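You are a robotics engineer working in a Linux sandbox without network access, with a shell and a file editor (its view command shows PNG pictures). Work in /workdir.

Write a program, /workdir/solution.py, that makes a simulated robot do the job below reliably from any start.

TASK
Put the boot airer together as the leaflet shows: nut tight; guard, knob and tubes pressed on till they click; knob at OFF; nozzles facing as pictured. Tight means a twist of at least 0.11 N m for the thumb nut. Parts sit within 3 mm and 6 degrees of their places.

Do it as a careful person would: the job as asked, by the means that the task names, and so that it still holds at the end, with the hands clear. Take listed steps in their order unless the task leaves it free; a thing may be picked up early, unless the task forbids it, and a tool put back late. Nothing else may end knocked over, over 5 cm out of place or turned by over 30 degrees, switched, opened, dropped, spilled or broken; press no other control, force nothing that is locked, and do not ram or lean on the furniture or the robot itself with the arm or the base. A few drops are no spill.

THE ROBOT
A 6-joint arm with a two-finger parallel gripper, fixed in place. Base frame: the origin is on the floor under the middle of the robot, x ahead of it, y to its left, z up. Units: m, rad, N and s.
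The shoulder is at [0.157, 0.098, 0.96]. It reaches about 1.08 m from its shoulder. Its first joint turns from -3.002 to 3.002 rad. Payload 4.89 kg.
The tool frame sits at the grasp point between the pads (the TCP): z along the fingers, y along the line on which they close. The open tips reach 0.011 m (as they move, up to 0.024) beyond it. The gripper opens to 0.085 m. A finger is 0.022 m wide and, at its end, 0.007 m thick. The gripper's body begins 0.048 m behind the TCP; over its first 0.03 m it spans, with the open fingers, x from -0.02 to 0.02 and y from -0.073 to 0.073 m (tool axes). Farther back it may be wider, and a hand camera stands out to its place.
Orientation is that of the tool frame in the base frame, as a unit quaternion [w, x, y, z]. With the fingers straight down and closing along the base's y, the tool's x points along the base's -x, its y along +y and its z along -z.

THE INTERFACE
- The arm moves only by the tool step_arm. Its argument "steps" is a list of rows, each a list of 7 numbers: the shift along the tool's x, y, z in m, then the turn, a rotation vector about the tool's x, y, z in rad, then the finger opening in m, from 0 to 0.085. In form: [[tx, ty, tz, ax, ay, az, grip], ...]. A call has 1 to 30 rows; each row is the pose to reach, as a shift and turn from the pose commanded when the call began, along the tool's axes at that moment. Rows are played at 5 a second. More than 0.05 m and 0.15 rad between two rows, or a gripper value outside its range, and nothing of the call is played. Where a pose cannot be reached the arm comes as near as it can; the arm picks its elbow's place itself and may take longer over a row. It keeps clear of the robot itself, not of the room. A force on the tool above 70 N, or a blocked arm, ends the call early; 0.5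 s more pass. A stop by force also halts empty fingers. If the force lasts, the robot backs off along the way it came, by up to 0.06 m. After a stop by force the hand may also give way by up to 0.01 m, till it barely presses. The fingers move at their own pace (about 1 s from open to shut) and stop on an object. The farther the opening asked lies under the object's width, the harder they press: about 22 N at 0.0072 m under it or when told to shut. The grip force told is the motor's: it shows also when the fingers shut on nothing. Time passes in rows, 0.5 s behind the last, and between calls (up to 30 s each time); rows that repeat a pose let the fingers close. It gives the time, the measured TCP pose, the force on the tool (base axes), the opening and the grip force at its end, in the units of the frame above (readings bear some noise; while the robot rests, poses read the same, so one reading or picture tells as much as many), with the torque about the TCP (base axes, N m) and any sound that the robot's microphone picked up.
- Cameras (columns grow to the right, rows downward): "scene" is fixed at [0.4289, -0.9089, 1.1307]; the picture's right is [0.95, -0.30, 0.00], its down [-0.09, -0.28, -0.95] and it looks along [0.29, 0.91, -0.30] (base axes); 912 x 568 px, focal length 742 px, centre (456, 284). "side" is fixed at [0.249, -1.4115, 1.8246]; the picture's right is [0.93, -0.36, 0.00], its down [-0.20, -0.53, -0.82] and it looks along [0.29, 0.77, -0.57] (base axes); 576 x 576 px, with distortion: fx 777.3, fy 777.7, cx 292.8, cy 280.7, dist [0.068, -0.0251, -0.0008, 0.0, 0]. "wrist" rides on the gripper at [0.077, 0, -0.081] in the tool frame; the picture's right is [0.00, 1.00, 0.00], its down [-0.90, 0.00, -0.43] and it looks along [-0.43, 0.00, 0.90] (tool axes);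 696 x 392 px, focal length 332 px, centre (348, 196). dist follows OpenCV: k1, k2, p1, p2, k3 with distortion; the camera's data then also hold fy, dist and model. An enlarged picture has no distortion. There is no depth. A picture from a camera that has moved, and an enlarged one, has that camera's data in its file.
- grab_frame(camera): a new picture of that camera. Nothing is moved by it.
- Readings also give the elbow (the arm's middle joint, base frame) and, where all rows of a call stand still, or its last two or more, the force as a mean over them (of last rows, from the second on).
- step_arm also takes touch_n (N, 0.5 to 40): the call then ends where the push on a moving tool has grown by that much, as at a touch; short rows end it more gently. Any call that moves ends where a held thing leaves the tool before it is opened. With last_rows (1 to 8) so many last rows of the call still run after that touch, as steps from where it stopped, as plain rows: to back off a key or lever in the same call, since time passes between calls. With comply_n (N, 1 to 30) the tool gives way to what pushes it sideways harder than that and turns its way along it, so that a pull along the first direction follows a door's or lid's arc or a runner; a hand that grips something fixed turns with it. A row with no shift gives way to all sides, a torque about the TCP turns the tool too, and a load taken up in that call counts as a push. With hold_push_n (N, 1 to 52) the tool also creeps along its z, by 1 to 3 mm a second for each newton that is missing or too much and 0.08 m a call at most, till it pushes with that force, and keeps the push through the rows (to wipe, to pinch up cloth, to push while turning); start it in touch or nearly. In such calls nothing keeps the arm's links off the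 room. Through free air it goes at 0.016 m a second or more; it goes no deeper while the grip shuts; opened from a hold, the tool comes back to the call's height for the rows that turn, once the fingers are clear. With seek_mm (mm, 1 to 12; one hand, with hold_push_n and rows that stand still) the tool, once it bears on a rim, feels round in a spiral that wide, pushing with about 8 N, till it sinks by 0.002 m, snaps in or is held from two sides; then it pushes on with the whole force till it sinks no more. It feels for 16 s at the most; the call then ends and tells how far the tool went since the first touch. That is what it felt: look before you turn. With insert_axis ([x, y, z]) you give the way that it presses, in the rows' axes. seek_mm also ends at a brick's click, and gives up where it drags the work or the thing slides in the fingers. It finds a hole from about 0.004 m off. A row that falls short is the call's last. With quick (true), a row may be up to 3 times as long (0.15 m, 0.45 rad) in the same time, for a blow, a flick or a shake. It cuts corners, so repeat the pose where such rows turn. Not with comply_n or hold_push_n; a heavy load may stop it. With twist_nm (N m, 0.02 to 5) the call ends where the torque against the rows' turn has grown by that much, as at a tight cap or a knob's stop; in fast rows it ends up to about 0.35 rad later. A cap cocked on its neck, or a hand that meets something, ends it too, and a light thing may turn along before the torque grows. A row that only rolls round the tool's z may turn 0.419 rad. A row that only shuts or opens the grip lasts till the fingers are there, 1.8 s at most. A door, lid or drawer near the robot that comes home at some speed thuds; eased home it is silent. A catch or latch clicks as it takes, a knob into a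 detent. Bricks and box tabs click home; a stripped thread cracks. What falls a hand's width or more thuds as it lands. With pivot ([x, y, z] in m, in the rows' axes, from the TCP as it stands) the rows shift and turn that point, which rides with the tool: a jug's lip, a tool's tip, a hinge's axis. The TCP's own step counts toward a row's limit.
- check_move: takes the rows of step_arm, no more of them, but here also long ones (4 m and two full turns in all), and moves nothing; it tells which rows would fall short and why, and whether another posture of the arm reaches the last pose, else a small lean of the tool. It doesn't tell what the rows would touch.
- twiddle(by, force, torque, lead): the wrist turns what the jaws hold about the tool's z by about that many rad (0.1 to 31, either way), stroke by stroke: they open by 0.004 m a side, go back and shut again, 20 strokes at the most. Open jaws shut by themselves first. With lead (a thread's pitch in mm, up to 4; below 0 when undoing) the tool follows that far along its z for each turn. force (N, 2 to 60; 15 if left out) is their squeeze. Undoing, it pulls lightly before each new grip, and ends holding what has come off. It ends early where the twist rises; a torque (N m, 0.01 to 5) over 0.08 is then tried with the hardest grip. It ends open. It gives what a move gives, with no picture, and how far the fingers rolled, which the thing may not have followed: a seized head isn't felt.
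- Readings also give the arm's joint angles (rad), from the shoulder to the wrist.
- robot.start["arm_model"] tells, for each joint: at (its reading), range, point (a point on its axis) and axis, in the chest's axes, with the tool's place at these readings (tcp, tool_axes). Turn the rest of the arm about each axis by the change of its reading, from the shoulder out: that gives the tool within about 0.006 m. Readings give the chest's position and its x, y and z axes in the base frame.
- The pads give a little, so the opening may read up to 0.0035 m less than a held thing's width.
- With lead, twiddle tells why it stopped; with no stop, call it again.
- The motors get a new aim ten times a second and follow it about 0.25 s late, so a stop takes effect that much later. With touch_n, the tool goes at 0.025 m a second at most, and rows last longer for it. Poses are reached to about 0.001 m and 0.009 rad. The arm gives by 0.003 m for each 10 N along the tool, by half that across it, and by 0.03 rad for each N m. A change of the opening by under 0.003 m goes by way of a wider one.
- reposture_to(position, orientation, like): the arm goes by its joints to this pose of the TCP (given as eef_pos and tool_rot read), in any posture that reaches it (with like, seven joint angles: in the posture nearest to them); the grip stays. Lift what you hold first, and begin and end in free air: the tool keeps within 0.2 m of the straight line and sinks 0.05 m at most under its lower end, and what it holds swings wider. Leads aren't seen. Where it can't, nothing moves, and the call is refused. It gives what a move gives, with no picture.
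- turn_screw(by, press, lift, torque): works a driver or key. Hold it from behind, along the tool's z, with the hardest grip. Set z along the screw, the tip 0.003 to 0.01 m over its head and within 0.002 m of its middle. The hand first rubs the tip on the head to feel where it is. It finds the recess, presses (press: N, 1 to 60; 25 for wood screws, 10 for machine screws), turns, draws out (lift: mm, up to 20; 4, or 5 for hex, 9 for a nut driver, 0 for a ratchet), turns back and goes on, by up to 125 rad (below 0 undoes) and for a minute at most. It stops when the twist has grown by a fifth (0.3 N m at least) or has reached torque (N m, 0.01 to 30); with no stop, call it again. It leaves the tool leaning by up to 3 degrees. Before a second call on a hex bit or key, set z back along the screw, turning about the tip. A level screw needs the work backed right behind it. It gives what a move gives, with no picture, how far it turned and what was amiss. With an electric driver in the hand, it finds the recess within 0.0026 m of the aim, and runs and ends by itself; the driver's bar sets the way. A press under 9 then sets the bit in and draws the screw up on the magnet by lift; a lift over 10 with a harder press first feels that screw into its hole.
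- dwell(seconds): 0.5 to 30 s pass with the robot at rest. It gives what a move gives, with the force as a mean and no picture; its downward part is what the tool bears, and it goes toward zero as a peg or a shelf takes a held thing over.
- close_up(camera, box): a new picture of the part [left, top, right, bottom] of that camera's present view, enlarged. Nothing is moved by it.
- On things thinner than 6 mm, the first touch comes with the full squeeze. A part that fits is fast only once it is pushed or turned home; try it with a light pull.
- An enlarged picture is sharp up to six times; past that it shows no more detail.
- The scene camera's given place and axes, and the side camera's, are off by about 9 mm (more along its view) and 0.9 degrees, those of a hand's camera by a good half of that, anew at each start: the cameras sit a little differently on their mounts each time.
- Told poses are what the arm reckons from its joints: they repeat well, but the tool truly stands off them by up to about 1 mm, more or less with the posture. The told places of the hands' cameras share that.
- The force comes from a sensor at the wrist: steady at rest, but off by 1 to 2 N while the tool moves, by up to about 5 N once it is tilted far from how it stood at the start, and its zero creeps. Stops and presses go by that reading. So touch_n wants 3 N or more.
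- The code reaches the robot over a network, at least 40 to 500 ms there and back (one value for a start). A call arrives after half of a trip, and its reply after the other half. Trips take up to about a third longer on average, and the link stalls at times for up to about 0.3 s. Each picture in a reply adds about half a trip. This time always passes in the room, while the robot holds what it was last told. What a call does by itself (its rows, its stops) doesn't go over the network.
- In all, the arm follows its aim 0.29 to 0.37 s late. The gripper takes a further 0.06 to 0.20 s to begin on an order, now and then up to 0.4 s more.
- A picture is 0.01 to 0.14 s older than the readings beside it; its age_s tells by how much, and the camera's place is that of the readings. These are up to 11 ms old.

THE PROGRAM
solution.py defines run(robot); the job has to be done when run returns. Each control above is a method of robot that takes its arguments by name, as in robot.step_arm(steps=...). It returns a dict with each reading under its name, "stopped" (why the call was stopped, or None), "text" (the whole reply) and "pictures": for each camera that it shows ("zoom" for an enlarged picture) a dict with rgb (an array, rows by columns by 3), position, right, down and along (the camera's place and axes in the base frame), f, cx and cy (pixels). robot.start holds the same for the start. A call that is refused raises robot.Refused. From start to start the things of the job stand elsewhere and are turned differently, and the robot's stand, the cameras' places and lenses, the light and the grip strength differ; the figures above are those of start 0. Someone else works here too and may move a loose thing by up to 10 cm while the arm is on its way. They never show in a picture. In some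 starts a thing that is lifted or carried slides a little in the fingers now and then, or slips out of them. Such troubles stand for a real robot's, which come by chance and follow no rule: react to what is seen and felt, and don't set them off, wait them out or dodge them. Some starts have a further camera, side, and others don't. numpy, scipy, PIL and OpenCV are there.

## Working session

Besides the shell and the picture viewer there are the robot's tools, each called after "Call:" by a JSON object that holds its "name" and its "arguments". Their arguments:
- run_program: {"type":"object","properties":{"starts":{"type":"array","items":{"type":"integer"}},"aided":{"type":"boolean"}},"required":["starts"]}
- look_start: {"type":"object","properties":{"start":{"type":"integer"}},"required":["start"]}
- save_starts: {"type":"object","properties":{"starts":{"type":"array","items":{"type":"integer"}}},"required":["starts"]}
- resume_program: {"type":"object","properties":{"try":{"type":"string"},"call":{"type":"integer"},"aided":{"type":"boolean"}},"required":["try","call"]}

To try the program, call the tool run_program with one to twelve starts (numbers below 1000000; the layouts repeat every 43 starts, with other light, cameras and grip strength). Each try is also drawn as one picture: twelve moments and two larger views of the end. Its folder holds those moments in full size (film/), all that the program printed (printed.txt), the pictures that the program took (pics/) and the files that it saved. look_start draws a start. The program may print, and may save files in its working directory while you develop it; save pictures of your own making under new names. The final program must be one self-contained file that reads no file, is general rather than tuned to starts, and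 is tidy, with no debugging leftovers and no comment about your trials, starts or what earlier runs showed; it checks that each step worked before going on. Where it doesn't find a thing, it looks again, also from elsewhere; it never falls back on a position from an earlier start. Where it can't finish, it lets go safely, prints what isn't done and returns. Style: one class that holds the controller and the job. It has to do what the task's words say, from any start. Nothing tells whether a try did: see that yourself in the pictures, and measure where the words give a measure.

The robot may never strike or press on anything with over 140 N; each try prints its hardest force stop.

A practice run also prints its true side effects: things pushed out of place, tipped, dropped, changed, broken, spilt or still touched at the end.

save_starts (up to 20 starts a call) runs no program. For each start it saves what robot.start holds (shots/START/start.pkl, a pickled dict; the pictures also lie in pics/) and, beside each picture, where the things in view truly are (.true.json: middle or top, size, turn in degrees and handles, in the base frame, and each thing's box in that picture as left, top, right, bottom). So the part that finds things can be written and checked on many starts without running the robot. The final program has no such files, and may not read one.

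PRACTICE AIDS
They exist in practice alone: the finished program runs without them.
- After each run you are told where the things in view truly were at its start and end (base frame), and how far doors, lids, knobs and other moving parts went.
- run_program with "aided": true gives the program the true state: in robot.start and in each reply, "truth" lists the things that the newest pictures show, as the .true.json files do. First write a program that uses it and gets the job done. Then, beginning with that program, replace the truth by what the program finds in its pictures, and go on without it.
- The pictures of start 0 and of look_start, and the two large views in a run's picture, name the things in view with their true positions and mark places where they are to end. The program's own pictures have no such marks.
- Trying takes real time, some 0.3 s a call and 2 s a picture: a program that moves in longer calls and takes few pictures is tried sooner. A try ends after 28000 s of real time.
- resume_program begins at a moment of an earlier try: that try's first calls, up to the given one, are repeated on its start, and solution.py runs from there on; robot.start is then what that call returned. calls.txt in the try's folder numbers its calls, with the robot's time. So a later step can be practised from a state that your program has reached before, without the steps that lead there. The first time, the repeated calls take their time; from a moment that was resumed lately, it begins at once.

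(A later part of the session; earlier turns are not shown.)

```bash
cd /workdir; cat dev/p2_see.py
```

```text
class Assembler:
    """The arm's controller and the assembly job."""

    # ------------------------------------------------------------------ pictures

    def as_view(self, picture, opening):
        told = shift(picture["position"])
        u, _, v = np.linalg.svd(np.array([picture[k] for k in ("right", "down", "along")]).T)
        told[:3, :3] = u @ v
        return Record(rgb=np.ascontiguousarray(picture["rgb"]), told=told, pose=told @ self.mount,
                      f=picture["f"], centre=np.array([picture["cx"], picture["cy"]]) - 0.5,
                      tool=told @ inv(CAMERA), fingers=hand(round(opening / MM))[:8])

    @staticmethod
    def project(view, points):
        local = (points - view.pose[:3, 3]) @ view.pose[:3, :3]
        return local[..., :2] / np.maximum(local[..., 2:], 0.005) * view.f + view.centre

    @staticmethod
    def framed(view, pixels, border=2):
        (height, width), u, v = view.rgb.shape[:2], pixels[..., 0], pixels[..., 1]
        return (u > border) & (v > border) & (u < width - 1 - border) & (v < height - 1 - border)

    @staticmethod
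    def sample(image, pixels):
        return cv2.remap(image, np.asarray(pixels, np.float32), None, cv2.INTER_LINEAR,
                         borderMode=cv2.BORDER_REPLICATE)

    def outline_mask(self, view, bodies, pose):
        mask = np.zeros(view.rgb.shape[:2], np.uint8)
        for body in bodies:
            pixels = self.project(view, apply(pose, body.points)).round().astype(np.int32)
            cv2.fillConvexPoly(mask, cv2.convexHull(pixels), 1)
        return mask

    def likeness(self, rgb, colour):
        """How well each pixel matches a colour, from 0 to 1."""
        rgb = rgb.astype(np.float32) / self.cast + 8
        hue, vivid, light = cv2.split(cv2.cvtColor(rgb, cv2.COLOR_RGB2HSV))
        if colour in HUES:
            bounds, least = HUES[colour]
            match = np.interp(wrap(hue - 120, 360) + 120, bounds, (0, 1, 1, 0))
            match *= ramp(vivid, least, least + 0.1)
        else:
            match = np.interp(light / self.white, SHADES[colour], (0, 1, 1, 0)) * ramp(vivid, 0.28, 0.18)
            match *= ramp((rgb[..., 0] + rgb[..., 2]) / rgb[..., 1], 1.76, 1.88)
        return match.astype(np.float32)

    # ------------------------------------------------- heater base and calibration

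    def dark_spots(self, view):
        """Round dark patches with white all about them: their pixels and radii."""
        grey = cv2.GaussianBlur(view.rgb, (0, 0), 0.7).min(2)
        white = np.percentile(grey, 97)
        spots = []
        for level in (0.62, 0.45):
            contours, _ = cv2.findContours((grey < level * white).astype(np.uint8), cv2.RETR_LIST,
                                           cv2.CHAIN_APPROX_NONE)
            for contour in contours:
                area = -cv2.contourArea(contour, True)
                if not 25 < area < 12000:
                    continue
                centre, axes, _ = cv2.fitEllipse(contour)
                around = centre + (contour[:, 0] - centre) * 1.6
                if (min(axes) > 0.45 * max(axes) and area > 0.7 * axes[0] * axes[1]
                        and np.median(self.sample(grey, around[None])) > 0.62 * white
                        and all(norm(spot[:2] - centre) > 4 for spot in spots)):
                    spots.append(np.r_[centre, max(axes) / 2])
        return np.reshape(spots, (-1, 3))

    def spot_base(self, view):
        """The base's rough pose from the pattern of its motor disc and spigot holes, or None."""
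        spots = self.dark_spots(view)
        eye = view.pose[:3, 3]
        rays = np.c_[(spots[:, :2] - view.centre) / view.f, np.ones(len(spots))] @ view.pose[:3, :3].T
        rays /= -rays[:, 2:]
        pattern = np.vstack([HOLES, np.array([*MOTOR, 58]) * MM])
        radii = np.array([9, 9, 9, 9, 27]) * MM
        best, found = 3.0, None
        for i, j, a, b in product(range(len(spots)), range(len(spots)), range(4), range(4)):
            if i == j or a >= b:
                continue
            ratio = complex(*(rays[i] - rays[j])[:2]) / complex(*(HOLES[a] - HOLES[b])[:2])
            if abs(np.angle(ratio)) > 60 * DEG or not 0.2 < 1 / abs(ratio) < 0.8:
                continue
            pose = shift(eye + rays[i] / abs(ratio)) @ turn(Z * np.angle(ratio)) @ shift(-HOLES[a])
            points = apply(pose, pattern)
            miss = norm(self.project(view, points)[:, None] - spots[:, :2])
            size = view.f * radii / apply(inv(view.pose), points)[:, 2]
            alike = np.abs(np.log(spots[:, 2] / size[:, None])) < 0.4
            score = (ramp(miss, 8, 2) * alike).max(1).sum()
            if score > best:
                best, found = score, pose
        return found

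    def hole_pixels(self, view, base):
        """The middles of the spigot holes that show cleanly: (hole number, pixel) pairs."""
        spots = self.dark_spots(view)
        grey = view.rgb.astype(np.float32).mean(2)
        offsets = np.arange(-2, 2.01, 0.25)
        found = []
        for number, hole in enumerate(HOLES if len(spots) else []):
            middle = self.project(view, apply(base, hole))
            ring = self.project(view, apply(base, hole + circle(9, 0))) - middle
            spot = spots[np.argmin(norm(spots[:, :2] - middle))]
            if norm(spot[:2] - middle) > 3.5 * spot[2] or abs(np.log(spot[2] / norm(ring).max())) > 0.3:
                continue
            normal = unit((np.roll(ring, 1, 0) - np.roll(ring, -1, 0))[:, ::-1] * [1, -1])
            normal *= np.sign((normal * ring).sum())
            design, fit = np.c_[normal, np.ones(len(ring))], np.r_[spot[:2], 0]
            for _ in range(4):
                lines = (fit[:2] + ring)[:, None] + normal[:, None] * (offsets + fit[2])[:, None]
                rise = np.maximum(np.diff(self.sample(grey, lines)), 0) ** 2 + 1e-6
                edge = rise @ (offsets[1:] - 0.125) / rise.sum(1)
                step = np.linalg.lstsq(design, edge, rcond=None)[0]
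                fit += step
            if np.std(edge - design @ step) < 0.25 and self.framed(view, fit[:2] + ring).all():
                found.append((number, fit[:2]))
        return found

    def solve_mount(self, views):
        """Fits the base's pose and the hand camera's true mounting together."""
        seen = [(view, self.hole_pixels(view, self.base)) for view in views]
        seen = [(view, [n for n, _ in holes], np.array([p for _, p in holes]))
                for view, holes in seen if holes]
        if len(seen) < 5:
            return False

        def unpack(x):
            return shift(x[:3]) @ self.base @ turn(x[3:6]), shift(x[6:9]) @ turn(x[9:])

        def errors(x):
            base, mount = unpack(x)
            rows = [base[:2, 2] / 0.0015, x[6:9] / 0.008, x[9:] / 0.01]
            for view, numbers, pixels in seen:
                view.pose = view.told @ mount
                miss = self.project(view, apply(base, HOLES[numbers])) - pixels
                rows += [miss.mean(0) / 0.2, (miss - miss.mean(0)).ravel() / 0.08]
            return np.concatenate(rows)

        result = least_squares(errors, np.zeros(12), x_scale=MM)
        result = least_squares(errors, result.x, x_scale=MM, loss="soft_l1", f_scale=1.5)
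        self.base, self.mount = unpack(result.x)
        for view in views:
            view.pose = view.told @ self.mount
        return np.median(np.abs(result.fun)) < 2

    def learn_cast(self, views):
        """Takes the camera's colour cast from the base's white deck."""
        deck = apply(self.base, np.array(list(product((-5, 10, 25), range(-90, 91, 10), [DECK]))) * MM)
        colours = np.vstack([self.sample(v.rgb, self.project(v, deck)[None])[0] for v in views])
        colours = colours[(colours.min(1) > 90) & (colours.max(1) < 250)]
        if len(colours):
            self.cast = np.median(colours / colours.mean(1, keepdims=True), 0).astype(np.float32)
            self.white = float(np.median(colours))

    # ------------------------------------------------------- fitting parts to views

    def contour(self, view, kind, pose, hiders):
        """A part's outline and marks where they show: points, picture normals and which are marks."""
        eye = view.pose[:3, 3]
        own = moved(pose, kind.bodies)
        spacing = kind.size / 16 * view.f / norm(pose[:3, 3] - eye)
        points, normals, owner = [], [], []
        for number, body in enumerate(own):
            pixels = self.project(view, body.points)
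            order = cv2.convexHull(pixels.astype(np.float32), returnPoints=False).ravel()
            order = np.r_[order, order[0]]
            loop, sides = body.points[order], np.diff(pixels[order], axis=0)
            length = np.r_[0, np.cumsum(norm(sides))]
            at = np.interp(np.arange(spacing / 2, length[-1], spacing)[:200], length, np.arange(len(loop)))
            side = at.astype(int)
            points.append(loop[side] + (loop[side + 1] - loop[side]) * (at - side)[:, None])
            normals.append(unit(sides[side, ::-1] * [1, -1]))
            owner += [number] * len(side)
        points, normals = np.vstack(points), np.vstack(normals)
        free = (np.isinf(crossing(own, eye, points)) | np.eye(len(own), dtype=bool)[owner]).all(1)

        spots = apply(pose, kind.marks[:, :3])
        bright, face = kind.marks[:, 3:6] @ pose[:3, :3].T, kind.marks[:, 6:] @ pose[:3, :3].T
        pixels = self.project(view, spots)
        across = unit((self.project(view, spots + np.cross(bright, face) * MM) - pixels)[:, ::-1] * [1, -1])
        across *= np.sign((across * (self.project(view, spots + bright * MM) - pixels)).sum(1))[:, None]
        facing = (unit(eye - spots) * face).sum(1) > 0.3
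        facing &= crossing(own, eye, spots, -0.5 * MM).min(1) > 1

        points = np.vstack([points[free], spots[facing]])
        normals = np.vstack([normals[free], across[facing]])
        marked = np.arange(len(points)) >= free.sum()
        cover = crossing(hiders + moved(view.tool, view.fingers), eye, points, MM).min(1)
        shown = ((1 - cover) * norm(points - eye) < 4 * MM) & self.framed(view, self.project(view, points))
        return points[shown], normals[shown], marked[shown], shown.mean()

    def edge_offsets(self, view, kind, pixels, normals, marked, reach):
        """How far along each normal the picture's best matching edge lies, and how clear it is."""
        step = max(reach / 10, 0.45)
        offsets = np.arange(-14, 15) * step
        lines = pixels[:, None] + normals[:, None] * offsets[:, None]
        aside = (normals[:, ::-1] * [1, -1])[:, None] * max(1, step)
        rgb = np.mean([self.sample(view.rgb, lines + k * aside) for k in (-1, 0, 1)], 0, np.float32)
        like = cv2.blur(self.likeness(rgb, kind.colours[-1]), (3, 1))
        inner, outer = like[:, :-6], like[:, 6:]
        change = rgb[:, 4:-2] - rgb[:, 2:-4] + 0.5 * (rgb[:, 5:-1] - rgb[:, 1:-5])
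        rise = change.mean(2)
        tint = norm(change - rise[..., None])
        slope = np.where(marked[:, None], np.maximum(rise, 0), np.hypot(rise, 1.5 * tint))
        clear = slope / (slope + 0.09 * self.white)
        clear *= np.where(marked[:, None], 1, (0.1 + 0.9 * inner) * (1 - 0.7 * outer))
        best = np.argmax((clear * (1 - 0.4 * np.linspace(-1, 1, 23) ** 2))[:, 1:-1], 1) + 1
        near = np.abs(np.arange(23) - best[:, None]) <= 3
        weights = near * slope ** 3 + 1e-9
        return weights @ offsets[3:-3] / weights.sum(1), ramp(clear[np.arange(len(best)), best], 0.1, 0.4)

    def fit(self, kind, pose, views, hiders, reach=6, spread=(20, 20, 20, 30, 30, 30), axes=np.eye(4)):
        """Refines a part's pose by its edges. Gives the pose and the share of edges that agree.

        reach: how far to search (mm). spread: how far the pose may be off (mm, degrees) in the axes.
        """
        start, quality = pose, 0.0
        prior = np.kron(np.eye(2), axes[:3, :3].T) / (np.repeat([MM, DEG], 3) * spread)[:, None]
        for span in np.r_[reach, np.geomspace(reach, 1.2, 6), 1.2] * MM:
            middle = apply(pose, kind.middle)
            rows = [prior]
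            sides = [prior @ np.r_[apply(start, kind.middle) - middle, rotvec(start @ inv(pose))]]
            agree = []
            for view in views:
                points, normals, marked, _ = self.contour(view, kind, pose, hiders)
                if len(points) < 8:
                    continue
                pixels = self.project(view, points)
                scale = view.f / norm(middle - view.pose[:3, 3])
                miss, clear = self.edge_offsets(view, kind, pixels, normals, marked, span * scale)
                nudges = [np.tile(e, (len(points), 1)) for e in (X, Y, Z)]
                nudges += [np.cross(e, points - middle) for e in (X, Y, Z)]
                slopes = ((self.project(view, points + np.array(nudges) * MM) - pixels) * normals).sum(2)
                weights = clear / (1 + (miss / max(0.35 * span * scale, 1)) ** 2) ** 2
                weights = np.sqrt(weights) / np.hypot(0.9, 0.4 * MM * scale)
                rows.append(slopes.T / MM * weights[:, None])
                sides.append(miss * weights)
                agree += list(clear * ramp(np.abs(miss) / np.hypot(1.0, 0.6 * MM * scale), 1.5, 0.7))
            step = np.linalg.lstsq(np.vstack(rows), np.concatenate(sides), rcond=None)[0]
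            if not kind.period:
                step[3:] -= pose[:3, 2] * (pose[:3, 2] @ step[3:])
            pose = shift(step[:3]) @ about(middle, step[3:]) @ pose
            quality = np.sum(agree) / max(len(agree), 25)
        return pose, quality

    @staticmethod
    def in_the_way(bodies, views, point, radius):
        """Those of the bodies that may hide something near the point."""
        hit = np.min([crossing(bodies, view.pose[:3, 3], point[None], radius)[0] for view in views], 0)
        return [body for body, enter in zip(bodies, hit) if enter < 1.1]

    # ---------------------------------------------------------- finding the parts

    def colour_space(self, views, solids):
        """For each colour, the share of views in which each cell over the bench shows it."""
        shares = np.zeros((7, *GRID), np.float32)
        seen = np.full(GRID, 0.8, np.float32)
        cells = np.indices(GRID).reshape(3, GRID[0], -1).transpose(1, 2, 0) * CELL + CORNER
        cells = np.ascontiguousarray(cells, np.float32)
        for view in views:
            local = cv2.transform(cells, (inv(view.pose) @ self.board)[:3])
            pixels = local[..., :2] / np.maximum(local[..., 2:], 0.01) * view.f + np.float32(view.centre)
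            height, width = view.rgb.shape[:2]
            rays = (np.indices((width // 4, height // 4)).T.reshape(-1, 2) * 4 + 1.5 - view.centre) / view.f
            depth = crossing(solids + moved(view.tool, view.fingers), view.pose[:3, 3],
                             apply(view.pose, np.c_[rays, np.ones(len(rays))]), 2 * MM).min(1)
            depth = cv2.resize(np.minimum(depth, 9).reshape(height // 4, -1), (width, height),
                               interpolation=cv2.INTER_NEAREST)
            shown = self.framed(view, pixels) & (local[..., 2] < self.sample(depth, pixels))
            seen += shown.reshape(GRID)
            smooth = cv2.GaussianBlur(view.rgb, (0, 0), 0.7)
            for colour in range(7):
                like = cv2.blur(self.likeness(smooth, colour), (3, 3))
                shares[colour] += (self.sample(like, pixels) * shown).reshape(GRID)
        return shares / seen

    def guesses(self, kind, shares, ground, count):
        """The likeliest resting poses for a kind of part, by how well its shape fills its colour."""
        border = np.array([20, 20, 32])
        space = np.pad(np.minimum(shares[kind.colours].sum(0), 1), border[:, None])
        cells = np.argwhere(cv2.dilate(shares[kind.colours[0]].max(2), np.ones((9, 9))) > 0.45)
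        cells = cells[np.all((cells > 4) & (cells < np.array(GRID[:2]) - 5), axis=1)]
        cells = np.c_[cells, ground[tuple(cells.T)]]
        strides = np.array(space.strides) // space.itemsize
        origins = (cells + border) @ strides

        def filling(probes):
            offsets = (probes[probes[:, 2] > 0] / CELL).round().astype(int) @ strides
            return space.ravel()[origins[:, None] + offsets].mean(1)

        found = []
        for number, rest in enumerate(kind.rests):
            span = (np.pi if kind.reversible else 2 * np.pi) if number else max(kind.period, DEG)
            yaws = np.arange(0, span, 12 * DEG)
            poses = [turn(Z * yaw) @ rest for yaw in yaws]
            scores = np.array([filling(apply(pose, kind.inside)) - 0.8 * filling(apply(pose, kind.outside))
                               for pose in poses])
            for _ in range((count + 1) * (3 if span > 2 else 1) + 1):
                if scores.max(initial=0) < 0.06:
                    break
                best, cell = np.unravel_index(scores.argmax(), scores.shape)
                found.append(self.board @ shift(cells[cell] * CELL + CORNER) @ poses[best])
                distance = norm((cells - cells[cell])[:, :2]) * CELL
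                scores[np.ix_(np.abs(wrap(yaws - yaws[best], span)) < span / 7, distance < 0.02)] = 0
                scores[:, distance < 0.035] *= 0.75
        return found

    def perches(self, kind):
        """Poses in which a part may have been left on or over one of its free spots."""
        step = next(step for step in STEPS if step.kind is kind)
        nudges = [(0 * Z, 0 * Z), (Z * ((step.mouth - step.seat) / MM - 3), 0 * Z)] + HANGING * (kind is SEAL)
        return [nudged(kind, self.seat_pose(spot, (step.yaws or [0])[0], step.seat), *nudge)
                for nudge in nudges for spot in self.free_spots(step)]

    def aim_knob(self, pose, views):
        """Turns a knob's pose so that its x lies along the white pointer."""
        spokes = np.stack([circle(radius, 18.4, 72) for radius in range(4, 14)])
        glow = np.zeros(72)
        for view in views:
            pixels = self.project(view, apply(pose, spokes))
            glow += (self.sample(view.rgb, pixels).min(2) * self.framed(view, pixels)).sum(0)
        return pose @ turn(Z * np.argmax(glow + np.roll(glow, 1) + np.roll(glow, -1)) * 5 * DEG)

    def match(self, kind, guess, views, bodies):
        """Fits a rough guess to the views that show it best: the pose and its quality."""
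        middle = apply(guess, kind.middle)
        hiders = self.in_the_way(bodies, views, middle, kind.size)
        ranked = sorted([(self.contour(view, kind, guess, hiders)[3], view) for view in views
                         if self.framed(view, self.project(view, middle))],
                        key=lambda entry: -entry[0] / norm(entry[1].pose[:3, 3] - middle))
        views = [view for share, view in ranked[:5] if share > 0.35]
        if len(views) < 2 or max(share for share, _ in ranked) < 0.65:
            return guess, 0.0
        pose, quality = self.fit(kind, guess, views, hiders, 8, (20, 20, 1, 1.5, 1.5, 30))
        if kind is KNOB:
            pose = self.aim_knob(pose, views)
        return self.fit(kind, pose, views, hiders, 5) if quality > 0.15 else (pose, quality)

    def find_leaflet(self, views):
        hiders = moved(self.base, HEATER[:1])
        for yaw, y in product((0, 8, -8), (0, -0.06, 0.06, -0.12, 0.12, -0.18, 0.18)):
            pose = self.board @ shift(0.162, y, -0.0045) @ turn(Z * yaw * DEG)
            for reach in (35, 12):
                pose, quality = self.fit(LEAFLET, pose, views, hiders, reach, (30, 30, 0.5, 0.1, 0.1, 10))
            if quality > 0.65:
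                return pose
        return None

    def follow_base(self, views):
        """Measures the base anew; if it has been pushed, all that is fitted to it has gone along."""
        pose = self.base
        for reach in (20, 5):
            pose, quality = self.fit(CASING, pose, views, self.clutter(), reach, (20, 20, 0.1, 0.1, 0.1, 5))
        change = inv(self.base) @ pose
        change = shift(*change[:2, 3], 0) @ turn(Z * rotvec(change)[2])
        self.log("base", round(quality, 2), self.tell(change, np.eye(4)))  #DEV
        if quality > 0.33 and norm(apply(change, HOLES) - HOLES).max() > MM:
            for part in self.parts:
                part.pose = self.base @ change @ inv(self.base) @ part.pose
            self.base = self.base @ change

    def find_parts(self, views):
        """Finds anew every part that is not yet fitted."""
        self.parts = [part for part in self.parts if part.seat]
        if self.doubt:
            self.follow_base(views)
        fitted = [body for part in self.parts for body in moved(part.pose, part.kind.bodies)]
        shares = self.colour_space(views, moved(self.base, HEATER[:2]) + self.leaflet + fitted)
        floors = BOARD[:1] + SEAL_STANDS + moved(inv(self.board) @ self.base, HEATER[:1])
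        columns = np.indices((*GRID[:2], 1)).reshape(3, -1).T * CELL + CORNER
        ground = np.maximum(1 - crossing(floors, Z * 20, columns).min(1), 0) * 20 / CELL
        ground = ground.round().astype(int).reshape(GRID[:2])
        for kind, count in STOCK:
            wanted = count - sum(part.kind is kind for part in self.parts)
            doubtful = []
            for guess in self.guesses(kind, shares, ground, wanted) + self.perches(kind) if wanted else []:
                if wanted and self.vacant(kind, guess):
                    pose, quality = self.match(kind, guess, views, self.obstacles())
                    if quality > 0.8:
                        wanted -= self.admit(kind, pose, quality)
                    elif quality > 0.42:
                        doubtful.append((pose, quality))
            for pose, quality in sorted(doubtful, key=lambda entry: -entry[1]):
                if wanted:
                    wanted -= self.admit(kind, pose, quality)

    def vacant(self, kind, pose):
        """Tells whether a part could be at a pose without being inside something known."""
        core = np.c_[apply(pose, (kind.inside + kind.middle) / 2), np.zeros(len(kind.inside))]
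        loose = [part for part in self.parts if not part.seat]
        others = [body for part in loose for body in moved(part.pose, part.kind.bodies)]
        return (gap(core, others + self.leaflet + moved(self.base, HEATER[:1])) > -3 * MM
                and all(norm(apply(part.pose, part.kind.middle) - apply(pose, kind.middle)) > 0.012 for part in loose))

    def admit(self, kind, pose, quality):
        if not self.vacant(kind, pose):
            return False
        if kind.reversible and pose[2, 2] < 0:
            pose = pose @ about(kind.middle, X * np.pi)
        self.parts.append(Record(kind=kind, pose=self.settled(kind, pose, 9, 4), seat=None))
        self.parts[-1].quality = quality; self.log('found', kind.name, round(quality, 2), self.tell(pose, self.board))  #DEV
        return True

    def settled(self, kind, pose, tilt=4, sink=2.5):
        """Stands a part squarely on what is under it, if it is within tilt (degrees) and sink (mm) of that."""
        upright = about(apply(pose, kind.middle), swing(pose[:3, 2], self.board[:3, 2])) @ pose
        height = (inv(self.board) @ upright)[2, 3] / MM
        level = min((BENCH, 0, 8, DECK), key=lambda level: abs(level - height))
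        if angle(pose[:3, 2], Z) < tilt * DEG and abs(level - height) < sink:
            return shift(Z * (level - height) * MM) @ upright
        return pose
```

```bash
cd /workdir; cat dev/p3_move.py
```

```text
    # -------------------------------------------------------------------- motion

    def note(self, reply):
        """Takes in a reply's readings; tells whether the call was stopped."""
        w, *xyz = reply["tool_rot"]
        self.tool = (shift(reply["eef_pos"] + self.bias[:3]) @ turn(self.bias[3:])
                     @ turn(Rotation.from_quat([*xyz, w]).as_rotvec()))
        self.width, self.now = reply["gripper_width"], reply
        self.sounds += str(reply.get("heard") or "")
        if reply["stopped"] or reply.get("heard"): self.log("   ", reply["stopped"], reply.get("heard"), reply["contact_force"])  #DEV
        return bool(reply["stopped"])

    def play(self, poses, **options):
        """Moves the tool through the poses; tells whether something stopped it."""
        for first in range(0, len(poses), 22):
            steps = [inv(self.tool) @ pose for pose in poses[first:first + 22]]
            rows = [np.r_[step[:3, 3], rotvec(step), self.opening].tolist() for step in steps]
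            if self.note(self.robot.step_arm(steps=rows + rows[-1:], **options)):
                return True
        return False

    def glide(self, target, step=0.045, **options):
        return self.play(line(self.tool, target, step), **options)

    def settle(self, target):
        """Moves to a pose, then makes up for what the arm fell short of it."""
        if not self.glide(target, touch_n=8):
            self.glide(target)

    def grip(self, opening):
        self.opening = float(np.clip(opening, 0, OPEN))
        self.note(self.robot.step_arm(steps=[[0, 0, 0, 0, 0, 0, self.opening]] * 2))

    @staticmethod
    def cargo(opening, load=None):
        """Balls that cover the hand and what it holds, in the tool frame."""
        balls = hand_skin(round(opening / MM))
        if load is None:
            return balls
        held = load.kind.skin
        return np.vstack([balls, np.c_[apply(load.hold, held[:, :3]), held[:, 3]]])

    @staticmethod
    def leeway(pose, balls, bodies, enough=0.03):
        """The room that the arm and the tool's balls have at a pose; negative if there is none."""
        angles = posture(pose)
        if angles is None:
            return -1.0
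        links = stance(angles)[1]
        if norm(links[:19, :3] - apply(pose @ CAMERA, -Z * 0.02)).min() < 0.09:
            return -1.0
        room = gap(np.c_[apply(pose, balls[:, :3]), balls[:, 3]], bodies, enough)
        return room if room < 0 else gap(links + [0, 0, 0, 0.012], bodies, room)

    def raised(self, pose, balls, level, room):
        """The pose lifted till all is above a level, and drawn in till it is in reach and has room."""
        lift = max(0, self.board[2, 3] + level - apply(pose, balls[:, :3])[:, 2].min())
        inward = unit((SHOULDER - pose[:3, 3]) * [1, 1, 0])
        options = [shift(Z * lift + inward * pull) @ pose for pull in np.arange(0, 0.25, 0.01)]
        walls = moved(self.board, WALL_AND_SHELF)
        return next((option for option in options if self.leeway(option, balls, walls, room) >= room), None)

    def is_clear(self, poses):
        balls, bodies = self.cargo(max(self.width, self.opening), self.load), self.obstacles()
        return all(self.leeway(pose, balls, bodies) > 0 for pose in poses)

    def route(self, target):
        """A way to the target, over everything on the bench unless it is close by; None if there is none."""
        if len(line(self.tool, target)) < 4 and self.is_clear(line(self.tool, target, 0.01)):
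            return line(self.tool, target)
        balls = self.cargo(max(self.width, self.opening), self.load)
        bodies = self.obstacles()
        tight = min(0, *(gap(np.c_[apply(end, balls[:, :3]), balls[:, 3]], bodies)
                         for end in (self.tool, target))) - MM
        for room, level in product((0.015, 0.06), np.arange(0.145, 0.36, 0.03)):
            up, over = (self.raised(end, balls, level, room) for end in (self.tool, target))
            if up is None or over is None:
                continue
            fine = [stance(q)[0] for q in np.linspace(posture(up), posture(over), 41)]
            pace = max(max(norm(b[:3, 3] - a[:3, 3]) / 0.045, norm(rotvec(inv(a) @ b)) / 0.13)
                       for a, b in zip(fine, fine[1:]))
            across = [stance(q)[0] for q in np.linspace(posture(up), posture(over), int(40 * pace) + 2)]
            legs = line(self.tool, up, 0.015) + line(over, target, 0.015)
            if (all(self.leeway(pose, balls, bodies) > 0.012 for pose in across[1:-1])
                    and all(self.leeway(pose, balls, bodies) > tight for pose in legs)):
                return line(self.tool, up) + across[1:] + line(over, target)
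        return None

    def travel(self, target):
        way = self.route(target)
        if way is None:
            raise Setback("there is no clear way for the arm")
        if self.play(way) or norm(self.tool[:3, 3] - target[:3, 3]) > 0.015:
            raise Setback(f"a move ended early ({self.now['stopped']})")

    def look(self, points=None):
        """A picture from the hand camera, enlarged about the given points."""
        box = np.array([(0, 0), self.lens.rgb.shape[1::-1]])
        if points is not None:
            self.lens.pose = self.tool @ CAMERA @ self.mount
            pixels = self.project(self.lens, points)
            wanted = np.clip([pixels.min(0) - 14, pixels.max(0) + 14], *box)
            if np.ptp(wanted, axis=0).min() > 24:
                box = wanted
        reply = self.robot.close_up(camera="wrist", box=box.astype(int).ravel().tolist())
        view = self.as_view(reply["pictures"]["zoom"], self.width)
        self.bias += 0.15 * np.r_[view.tool[:3, 3] - self.tool[:3, 3], rotvec(view.tool @ inv(self.tool))]
        self.shots += 1; view.number = self.shots  #DEV
        return view

    def gaze(self, eye, target, yaw=0.0):
        """Brings the camera as near to eye as it can, facing the target; tells whether it could."""
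        balls, bodies = self.cargo(OPEN), self.obstacles()
        for share in np.arange(0, 1, 0.04):
            place = eye + share * (HOME - eye) * [1, 1, 0]
            pose = (shift(place) @ turn(swing(-Z, target - place)) @ turn(Z * (yaw - 90) * DEG)
                    @ DOWN @ inv(CAMERA))
            if self.leeway(pose, balls, bodies) > 0.025 and self.route(pose):
                self.travel(pose)
                return True
        return False

    # ------------------------------------------------------------------ planning

    @staticmethod
    @lru_cache(maxsize=None)
    def grasp_pose(style, spin, lean):
        """The tool's pose in the part's frame."""
        lowest = style.height - style.depth * np.cos(lean * DEG) - 11 * abs(np.sin(lean * DEG))
        height = style.height + max(0, style.floor - lowest)
        return (turn(Z * spin * DEG) @ shift(np.array([*style.aside, height]) * MM) @ turn(Y * lean * DEG)
                @ DOWN @ shift(Z * (style.depth * MM - tip(style.width))))

    def seat_pose(self, spot, yaw, height):
        return self.base @ shift(*np.array(spot) * MM, height) @ turn(Z * yaw * DEG)

    def frames(self, part):
        """The part's own frame, spun level if it is round, and also end for end if that is the same."""
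        kind, frames = part.kind, [part.pose]
        if kind.reversible:
            frames.append(part.pose @ about(kind.middle, X * np.pi))
        for frame in frames:
            toward = frame[2, :2] if abs(frame[2, 2]) < 0.997 else self.board[:3, 0] @ frame[:3, :2]
            if frame[2, 2] > -0.4:
                yield frame if kind.period else frame @ turn(Z * np.arctan2(toward[1], toward[0]))

    def crowding(self, poses, balls, floors, others):
        """The cost of having little room at these poses; infinite if there is none."""
        room = 0.006
        for pose in poses:
            if self.leeway(pose, balls, floors, MM) < -0.3 * MM:
                return np.inf
            room = self.leeway(pose, balls, others, room)
            if room < 0:
                return np.inf
        return 4 * (1 - room / 0.006) ** 2

    def choose_grasp(self, part, placing, limit=np.inf):
        """The cheapest way to take a part, or None; placing gives a grasp's further cost and its goal."""
        own = [] if part.kind is SEAL else moved(part.pose, part.kind.bodies)
        floors, others = self.floors() + own, self.clutter(part)
        options = []
        for frame, style in product(self.frames(part), PINCHES[part.kind]):
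            for spin, lean in product(style.spins, style.leans):
                tool = frame @ self.grasp_pose(style, spin, lean)
                if tool[2, 2] < -0.55 and abs(tool[2, 1]) < 0.6 and posture(tool) is not None:
                    cost = (style.cost + abs(lean) / 12 + angle(tool[:3, 2], -Z) ** 2 * 4
                            + 4 * abs(tool[2, 1]) + 0.3 * angle(tool[:3, 1], Y)
                            + self.doubt * self.chance.random())
                    options += [(cost + 2 * n, frame, style, spin, lean, style.width + slack * MM)
                                for n, slack in enumerate(style.slacks)]
        best = None
        for cost, frame, style, spin, lean, opening in sorted(options, key=lambda entry: entry[0]):
            if cost >= limit:
                break
            grasp = self.grasp_pose(style, spin, lean)
            cost += self.crowding([frame @ grasp @ shift(-Z * back) for back in (0, 0.02, HOVER)],
                                  self.cargo(opening), floors, others)
            if cost < limit:
                cost += self.crowding([shift(Z * up) @ frame @ grasp for up in (0.03, 0.06)],
                                      self.cargo(style.width, Record(kind=part.kind, hold=inv(grasp))),
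                                      floors[:1], others) / 2
            if cost < limit:
                extra, goal = placing(frame, style, spin, lean, opening)
                if cost + extra < limit:
                    limit = cost + extra
                    best = Record(cost=limit, part=part, frame=frame, grasp=grasp, opening=opening,
                                  style=style, goal=goal)
                    best.info = (PINCHES[part.kind].index(style), float(spin), lean, round(opening / MM))  #DEV
        return best

    def plan_fitting(self, part, step, spots, limit=np.inf):
        """A plan to bring a part to one of the spots; its goal is (spot, yaw)."""
        floors, others = self.floors(), self.clutter(part)

        @lru_cache(maxsize=None)
        def trouble(style, spin, lean, opening, spot):
            down, above = (self.seat_pose(spot, 0, height) @ self.grasp_pose(style, spin, lean)
                           for height in (step.release, step.hover + 0.01))
            return (self.crowding([down, above, down @ shift(-Z * HOVER)], self.cargo(opening), floors, others)
                    + 0.8 * angle(down[:3, 1], Y) + 2 * max(0, -down[2, 0]))

        def placing(frame, style, spin, lean, opening):
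            if style.soft or (part.kind is SEAL and angle(frame[:3, 2], Z) > 5 * DEG):
                return np.inf, None
            return min((trouble(style, (spin + yaw) % 360, lean, opening, spot), (spot, yaw))
                       for spot in spots for yaw in step.yaws or range(0, 360, 15))

        return self.choose_grasp(part, placing, limit)

    def plan_moving(self, part, place):
        """A plan to set a part down at another place; its goal is the part's pose there."""
        floors, others = self.floors(), self.clutter(part)

        def placing(frame, style, spin, lean, opening):
            if part.kind is SEAL and not style.soft:
                return np.inf, None
            goal = place @ inv(part.pose) @ frame
            down = shift(Z * MM) @ goal @ self.grasp_pose(style, spin, lean)
            poses = [down, shift(Z * HOVER) @ down, down @ shift(-Z * HOVER)]
            return self.crowding(poses, self.cargo(opening), floors, others), goal

        return self.choose_grasp(part, placing)

    def free_places(self, part):
        """Poses for a part on clear patches of the board: upright, or lying with its top toward the arm."""
        middle, axis = apply(part.pose, part.kind.middle), part.pose[:3, 2]
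        level = turn(swing(axis, Z) * (angle(axis, Z) < 55 * DEG or part.kind.height < 0.02))
        bodies = self.clutter(part) + moved(self.base, HEATER) + moved(self.board, SEAL_STANDS)
        for spin, patch in product((0, 50, -50, 100, -100), PATCHES):
            patch = apply(self.board, np.array([*patch, 0]) * MM)
            heading = swing(axis * [1, 1, 0], (SHOULDER - patch) * [1, 1, 0]) * (axis[2] < 0.57)
            place = shift(patch) @ turn(heading + Z * spin * DEG) @ level @ shift(-middle) @ part.pose
            place[2, 3] += patch[2] - apply(place, part.kind.points)[:, 2].min()
            balls = np.c_[apply(place, part.kind.skin[:, :3]), part.kind.skin[:, 3]]
            if gap(balls, bodies) > 0.018:
                yield place
```

```bash
cd /workdir; sed -n 1,270p dev/p4_job.py
```

```text
    # ------------------------------------------------------------- knowing the bench

    def __init__(self, robot):
        self.robot, self.sounds, self.bias = robot, "", np.zeros(6)
        self.shots = 0  #DEV
        self.note(robot.start)
        self.opening, self.load = OPEN, None
        self.mount, self.cast, self.white = np.eye(4), np.ones(3, np.float32), 210.0
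        self.lens = self.as_view(robot.start["pictures"]["wrist"], self.width)
        self.base = self.board = None
        self.parts, self.leaflet = [], []
        self.doubt, self.chance = 0, np.random.default_rng(0)

    def log(self, *words):  #DEV
        with open("log.txt", "a") as f:  #DEV
            print(f"{self.now['clock']:.0f} #{self.shots}", *words, file=f)  #DEV
  #DEV
    def tell(self, pose, frame):  #DEV
        d = inv(frame) @ pose  #DEV
        return "[" + " ".join(f"{v:.1f}" for v in d[:3, 3] / MM) + " | " + " ".join(f"{v:.1f}" for v in rotvec(d) / DEG) + "]"  #DEV
  #DEV
    def keep(self, tag, kind, before, pose, quality, views):  #DEV
        import pickle  #DEV
        with open("fits.pkl", "ab") as f:  #DEV
            pickle.dump(dict(tag=tag, kind=kind.name, before=before, pose=pose, quality=quality, views=[v.number for v in views], width=self.width, tool=self.tool, base=self.base, board=self.board, mount=self.mount, cast=self.cast, white=self.white, bias=self.bias, leaflet=[b.points for b in self.leaflet], parts=[(p.kind.name, p.pose, p.seat) for p in self.parts]), f)  #DEV
  #DEV
    def floors(self):
        """The solids that parts rest on, which the fingers may come close to."""
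        return moved(self.board, BOARD[:1] + SEAL_STANDS + BENCH_TOP) + moved(self.base, HEATER)

    def clutter(self, but=None):
        """All other solids, save the part in the hand and the one given."""
        return (moved(self.board, BOARD[5:] + WALL_AND_SHELF) + self.leaflet
                + [body for part in self.parts if part is not but and part is not self.load
                   for body in moved(part.pose, part.kind.bodies)])

    def obstacles(self, but=None):
        return self.floors() + self.clutter(but)

    def find_base(self):
        for y, pitch in [(0.1, 12), (0.3, 12), (-0.15, 12), (0.1, -5), (0.1, 25)]:
            self.glide(shift(HOME[0], y, HOME[2]) @ turn(Y * -pitch * DEG) @ DOWN)
            view = self.look()
            self.base = self.board = self.spot_base(view)
            if self.base is not None:
                return view
        raise Setback("the heater base was not found")

    def tour(self, stops):
        """Pictures from the camera stops; after a setback the stops are shifted a little."""
        self.opening = OPEN
        offset = min(self.doubt, 3) * self.chance.uniform(-0.02, 0.02, 3) * [1, 1, 0]
        return [self.look() for eye, target, yaw in stops
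                if self.gaze(apply(self.board, eye + offset), apply(self.board, target), yaw)]

    def get_bearings(self):
        """Finds the base, calibrates the hand camera on it and finds the parts."""
        views = [self.find_base()]
        self.leaflet = moved(self.board, LEAFLET_ZONE)
        for self.doubt in range(3):
            views += self.tour(CALIBRATION)
            if self.solve_mount(views):
                break
        else:
            raise Setback("the hand camera could not be calibrated")
        self.board, self.doubt = self.base, 0
        overview = self.tour(SURVEY)
        self.solve_mount(views + overview)
        self.board = self.base
        self.learn_cast(views + overview)
        leaflet = self.find_leaflet(overview[:5])
        if leaflet is not None:
            self.leaflet = moved(leaflet, LEAFLET_STAND)
        self.find_parts(views + overview)
        self.log("base", self.tell(self.base, np.eye(4)), "mount", self.tell(self.mount, np.eye(4)), leaflet is not None)  #DEV

    # -------------------------------------------------------------- handling parts

    def close_look(self, kind, pose, margin=0.008):
        middle = apply(pose, kind.middle)
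        points = apply(pose, kind.points)
        return self.look(points + unit(points - middle) * margin)

    def refit(self, part, start, views, nudges, spread, axes=np.eye(4)):
        """Fits a part near a pose, trying nudged starts as long as the fit is poor."""
        kind, middle = part.kind, apply(start, part.kind.middle)
        hiders = self.in_the_way(self.obstacles(part), views, middle, kind.size + 0.01)
        best = start, 0.0
        for nudge in [(0 * Z, 0 * Z), *nudges]:
            pose, quality = self.fit(kind, nudged(kind, start, *nudge), views, hiders, 5, spread, axes)
            if kind is KNOB:
                pose = self.aim_knob(pose, views)
            pose, quality = self.fit(kind, pose, views, hiders, 2.5, spread, axes)
            if quality > best[1] + 0.03:
                best = pose, quality
            if best[1] > 0.75:
                break
        return best

    def inspect(self, part, views):
        """Measures a loose part in close views; tells whether it is about where it was thought to be."""
        nudges = [(0 * Z, s * 25 * axis) for axis in (X, Y) for s in (-1, 1)]
        nudges += [(s * 7 * axis, 0 * Z) for axis in (X, Y) for s in (-1, 1)]
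        pose, quality = self.refit(part, part.pose, views, nudges, (8, 8, 3, 10, 10, 20))
        self.log("  inspect", round(quality, 2), self.tell(pose, part.pose), self.tell(pose, self.board)); self.keep("inspect", part.kind, part.pose, pose, quality, views)  #DEV
        if quality < 0.45 or self.refit(part, pose, views[-1:], [], (1,) * 6)[1] < 0.3:
            raise Setback(f"the {part.kind.name} is not where it was")
        before, part.pose = part.pose, self.settled(part.kind, pose)
        return norm(apply(part.pose, part.kind.points) - apply(before, part.kind.points)).max() < 3 * MM

    def pick(self, plan, planner):
        """Looks closely at a part, plans anew if need be, and grips it. Gives the plan that was used."""
        part, views = plan.part, []
        for _ in range(5):
            self.log("plan", part.kind.name, round(plan.cost, 1), plan.info, plan.goal if len(plan.goal) == 2 else "aside")  #DEV
            part.pose, self.opening = plan.frame, plan.opening
            near = part.pose @ plan.grasp @ shift(-Z * HOVER)
            lookouts = [] if views else [near @ shift(0, side, -0.085) for side in (0.07, -0.07, 0)]
            stop = next((far for far in lookouts if self.is_clear(line(near, far, 0.02)) and self.route(far)), near)
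            self.travel(stop)
            views.append(self.close_look(part.kind, part.pose))
            if self.inspect(part, views):
                plan.frame = part.pose
                if stop is near:
                    self.take(plan)
                    return plan
            elif (plan := planner()) is None:
                break
        raise Setback(f"no way was found to take the {part.kind.name}")

    def take(self, plan):
        part, style = plan.part, plan.style
        grasp = part.pose @ plan.grasp
        close = grasp @ shift(-Z * 0.03)
        self.glide(close)
        if self.glide(grasp, 0.005, touch_n=5) and norm(self.tool[:3, 3] - grasp[:3, 3]) > 2.5 * MM:
            self.glide(close)
            raise Setback(f"the fingers met something at the {part.kind.name}")
        self.grip(style.width - style.squeeze)
        self.log("  grip", self.tell(self.tool, grasp), self.width, self.now["grip_force"], self.now["contact_force"])  #DEV
        if not style.soft and abs(self.width - style.width) > 4.5 * MM:
            self.grip(plan.opening)
            self.glide(close)
            raise Setback(f"the {part.kind.name} was missed")
        self.load, part.hold, part.plan, self.sounds = part, inv(plan.grasp), plan, ""

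    def holding(self):
        return bool(self.load) and (self.load.plan.style.soft or self.width > self.opening + 1.5 * MM)

    def lift(self):
        """Lifts the gripped part with a light pull; tells whether it came up."""
        above = shift(Z * 0.03) @ self.tool
        for pull in (6, 25 if self.load.kind is SEAL else 6):
            stopped = self.glide(above, 0.005, touch_n=pull)
            if not self.holding():
                raise Setback(f"the {self.load.kind.name} slipped from the fingers")
            if not stopped:
                return True
        return False

    def check_hold(self):
        """Measures how the part sits in the fingers; gives how far it has slid."""
        part = self.load
        if not self.holding():
            raise Setback(f"the {part.kind.name} slipped from the fingers")
        start = self.tool @ part.hold
        view = self.close_look(part.kind, start, 0.012)
        across, along = self.tool[:3, 1], start[:3, 2]
        axes = np.eye(4)
        axes[:3, :3] = np.c_[unit(np.cross(across, along)), across, along]
        nudges = [(way * size, 0 * Z) for way in (along, axes[:3, 0]) for size in (-7, 7)]
        nudges += [(0 * Z, across * s * 14) for s in (-1, 1)] + [(-14 * Z, 0 * Z)]
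        pose, quality = self.refit(part, start, [view], nudges, (5, 1.5, 5, 2, 6, 10), axes)
        self.log("  hold", round(quality, 2), self.tell(pose @ inv(part.hold), self.tool), self.width); self.keep("hold", part.kind, start, pose, quality, [view])  #DEV
        slid = norm(apply(pose, part.kind.points) - apply(start, part.kind.points)).max()
        if quality < (0.4 if slid < 2 * MM else 0.58):
            return 0.0
        part.hold = inv(self.tool) @ pose
        return slid

    def let_go(self):
        part, self.load = self.load, None
        part.pose = self.tool @ part.hold
        self.grip(part.plan.opening)
        self.glide(self.tool @ shift(-Z * HOVER), 0.02)

    def set_down(self, place):
        """Stands the held part at a pose on the bench."""
        self.travel(shift(Z * 0.03) @ place @ inv(self.load.hold))
        if not self.load.plan.style.soft:
            self.check_hold()
        self.glide(shift(-Z * 3 * MM) @ place @ inv(self.load.hold), 0.003, touch_n=4)
        self.let_go()

    def move_aside(self, part, suits):
        """Moves a part to a clear patch that suits; tells whether there was one."""
        for place in self.free_places(part):
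            plan = self.plan_moving(part, place)
            if plan and suits(place):
                carry = place @ inv(part.pose)
                plan = self.pick(plan, lambda: self.plan_moving(part, carry @ part.pose))
                if not self.lift():
                    raise Setback(f"the {part.kind.name} is stuck")
                self.set_down(plan.goal)
                return True
        return False

    def make_reachable(self, part, step, spots):
        """Lays an awkward part where it can be taken well, or else moves a neighbour away."""
        def suits(place):
            before, part.pose = part.pose, place
            plan = self.plan_fitting(part, step, spots, AWKWARD - 1)
            part.pose = before
            return plan is not None

        if self.move_aside(part, suits):
            return True
        middle = apply(part.pose, part.kind.middle)
        neighbours = sorted((other for other in self.parts if other is not part and not other.seat),
                            key=lambda other: norm(other.pose[:3, 3] - middle) - other.kind.height)
        return any(self.move_aside(other, lambda place: norm(place[:3, 3] - middle) > 0.13)
                   for other in neighbours[:2] if norm(other.pose[:3, 3] - middle) < 0.13)

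    # ---------------------------------------------------------------- fitting parts

    def height(self):
        """How high the held part's underside is over the board."""
        return (inv(self.base) @ self.tool @ self.load.hold)[2, 3]

    def lower(self, height, force, pace=0.003):
        """Lowers the held part straight down to a height or till it pushes with the force."""
        stopped = self.glide(shift(self.base[:3, 2] * (height - self.height())) @ self.tool, pace, touch_n=force)
        self.log("  lower", force, stopped, self.tell(self.tool @ self.load.hold, self.base), self.width)  #DEV

    def insert(self, step, spot, yaw):
        """Brings the held part over its mate and feels it in, down to where it is let go."""
        def over(offset, height):
            return shift(offset) @ self.seat_pose(spot, yaw, height) @ inv(self.load.hold)

        self.travel(over(0 * Z, step.hover))
        depth = step.release - (0 if step.kind is COLLAR else 4 * MM)
        for offset in SPIRAL:
            if self.check_hold() > 3 * MM:
                self.glide(over(offset, step.hover))
                self.check_hold()
            if posture(over(offset, step.release)) is None:
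                break
            self.settle(over(offset, step.mouth + 4 * MM))
            self.lower(depth, 5)
            if step.clicks and "snap" not in self.sounds and self.height() < step.mouth - 2.5 * MM:
                self.lower(depth, 12)
            if "snap" in self.sounds or self.height() < step.release + 3 * MM:
                return
            if self.height() < step.mouth - 6 * MM:
                self.lower(depth, 12)
                return
            self.glide(over(offset, step.hover))
        raise Setback(f"the {step.kind.name} would not go on")

    def press_home(self):
        """Presses the held part on till it clicks; without a click, a light pull has to show it fast."""
        for force in (10, 18, 26, 35):
            if "snap" in self.sounds:
                return
            self.lower(self.height() - 0.004 - force * 0.0003, force, 0.002)
        if "snap" not in self.sounds and self.lift():
            raise Setback(f"the {self.load.kind.name} did not click")

    def start_nut(self):
```

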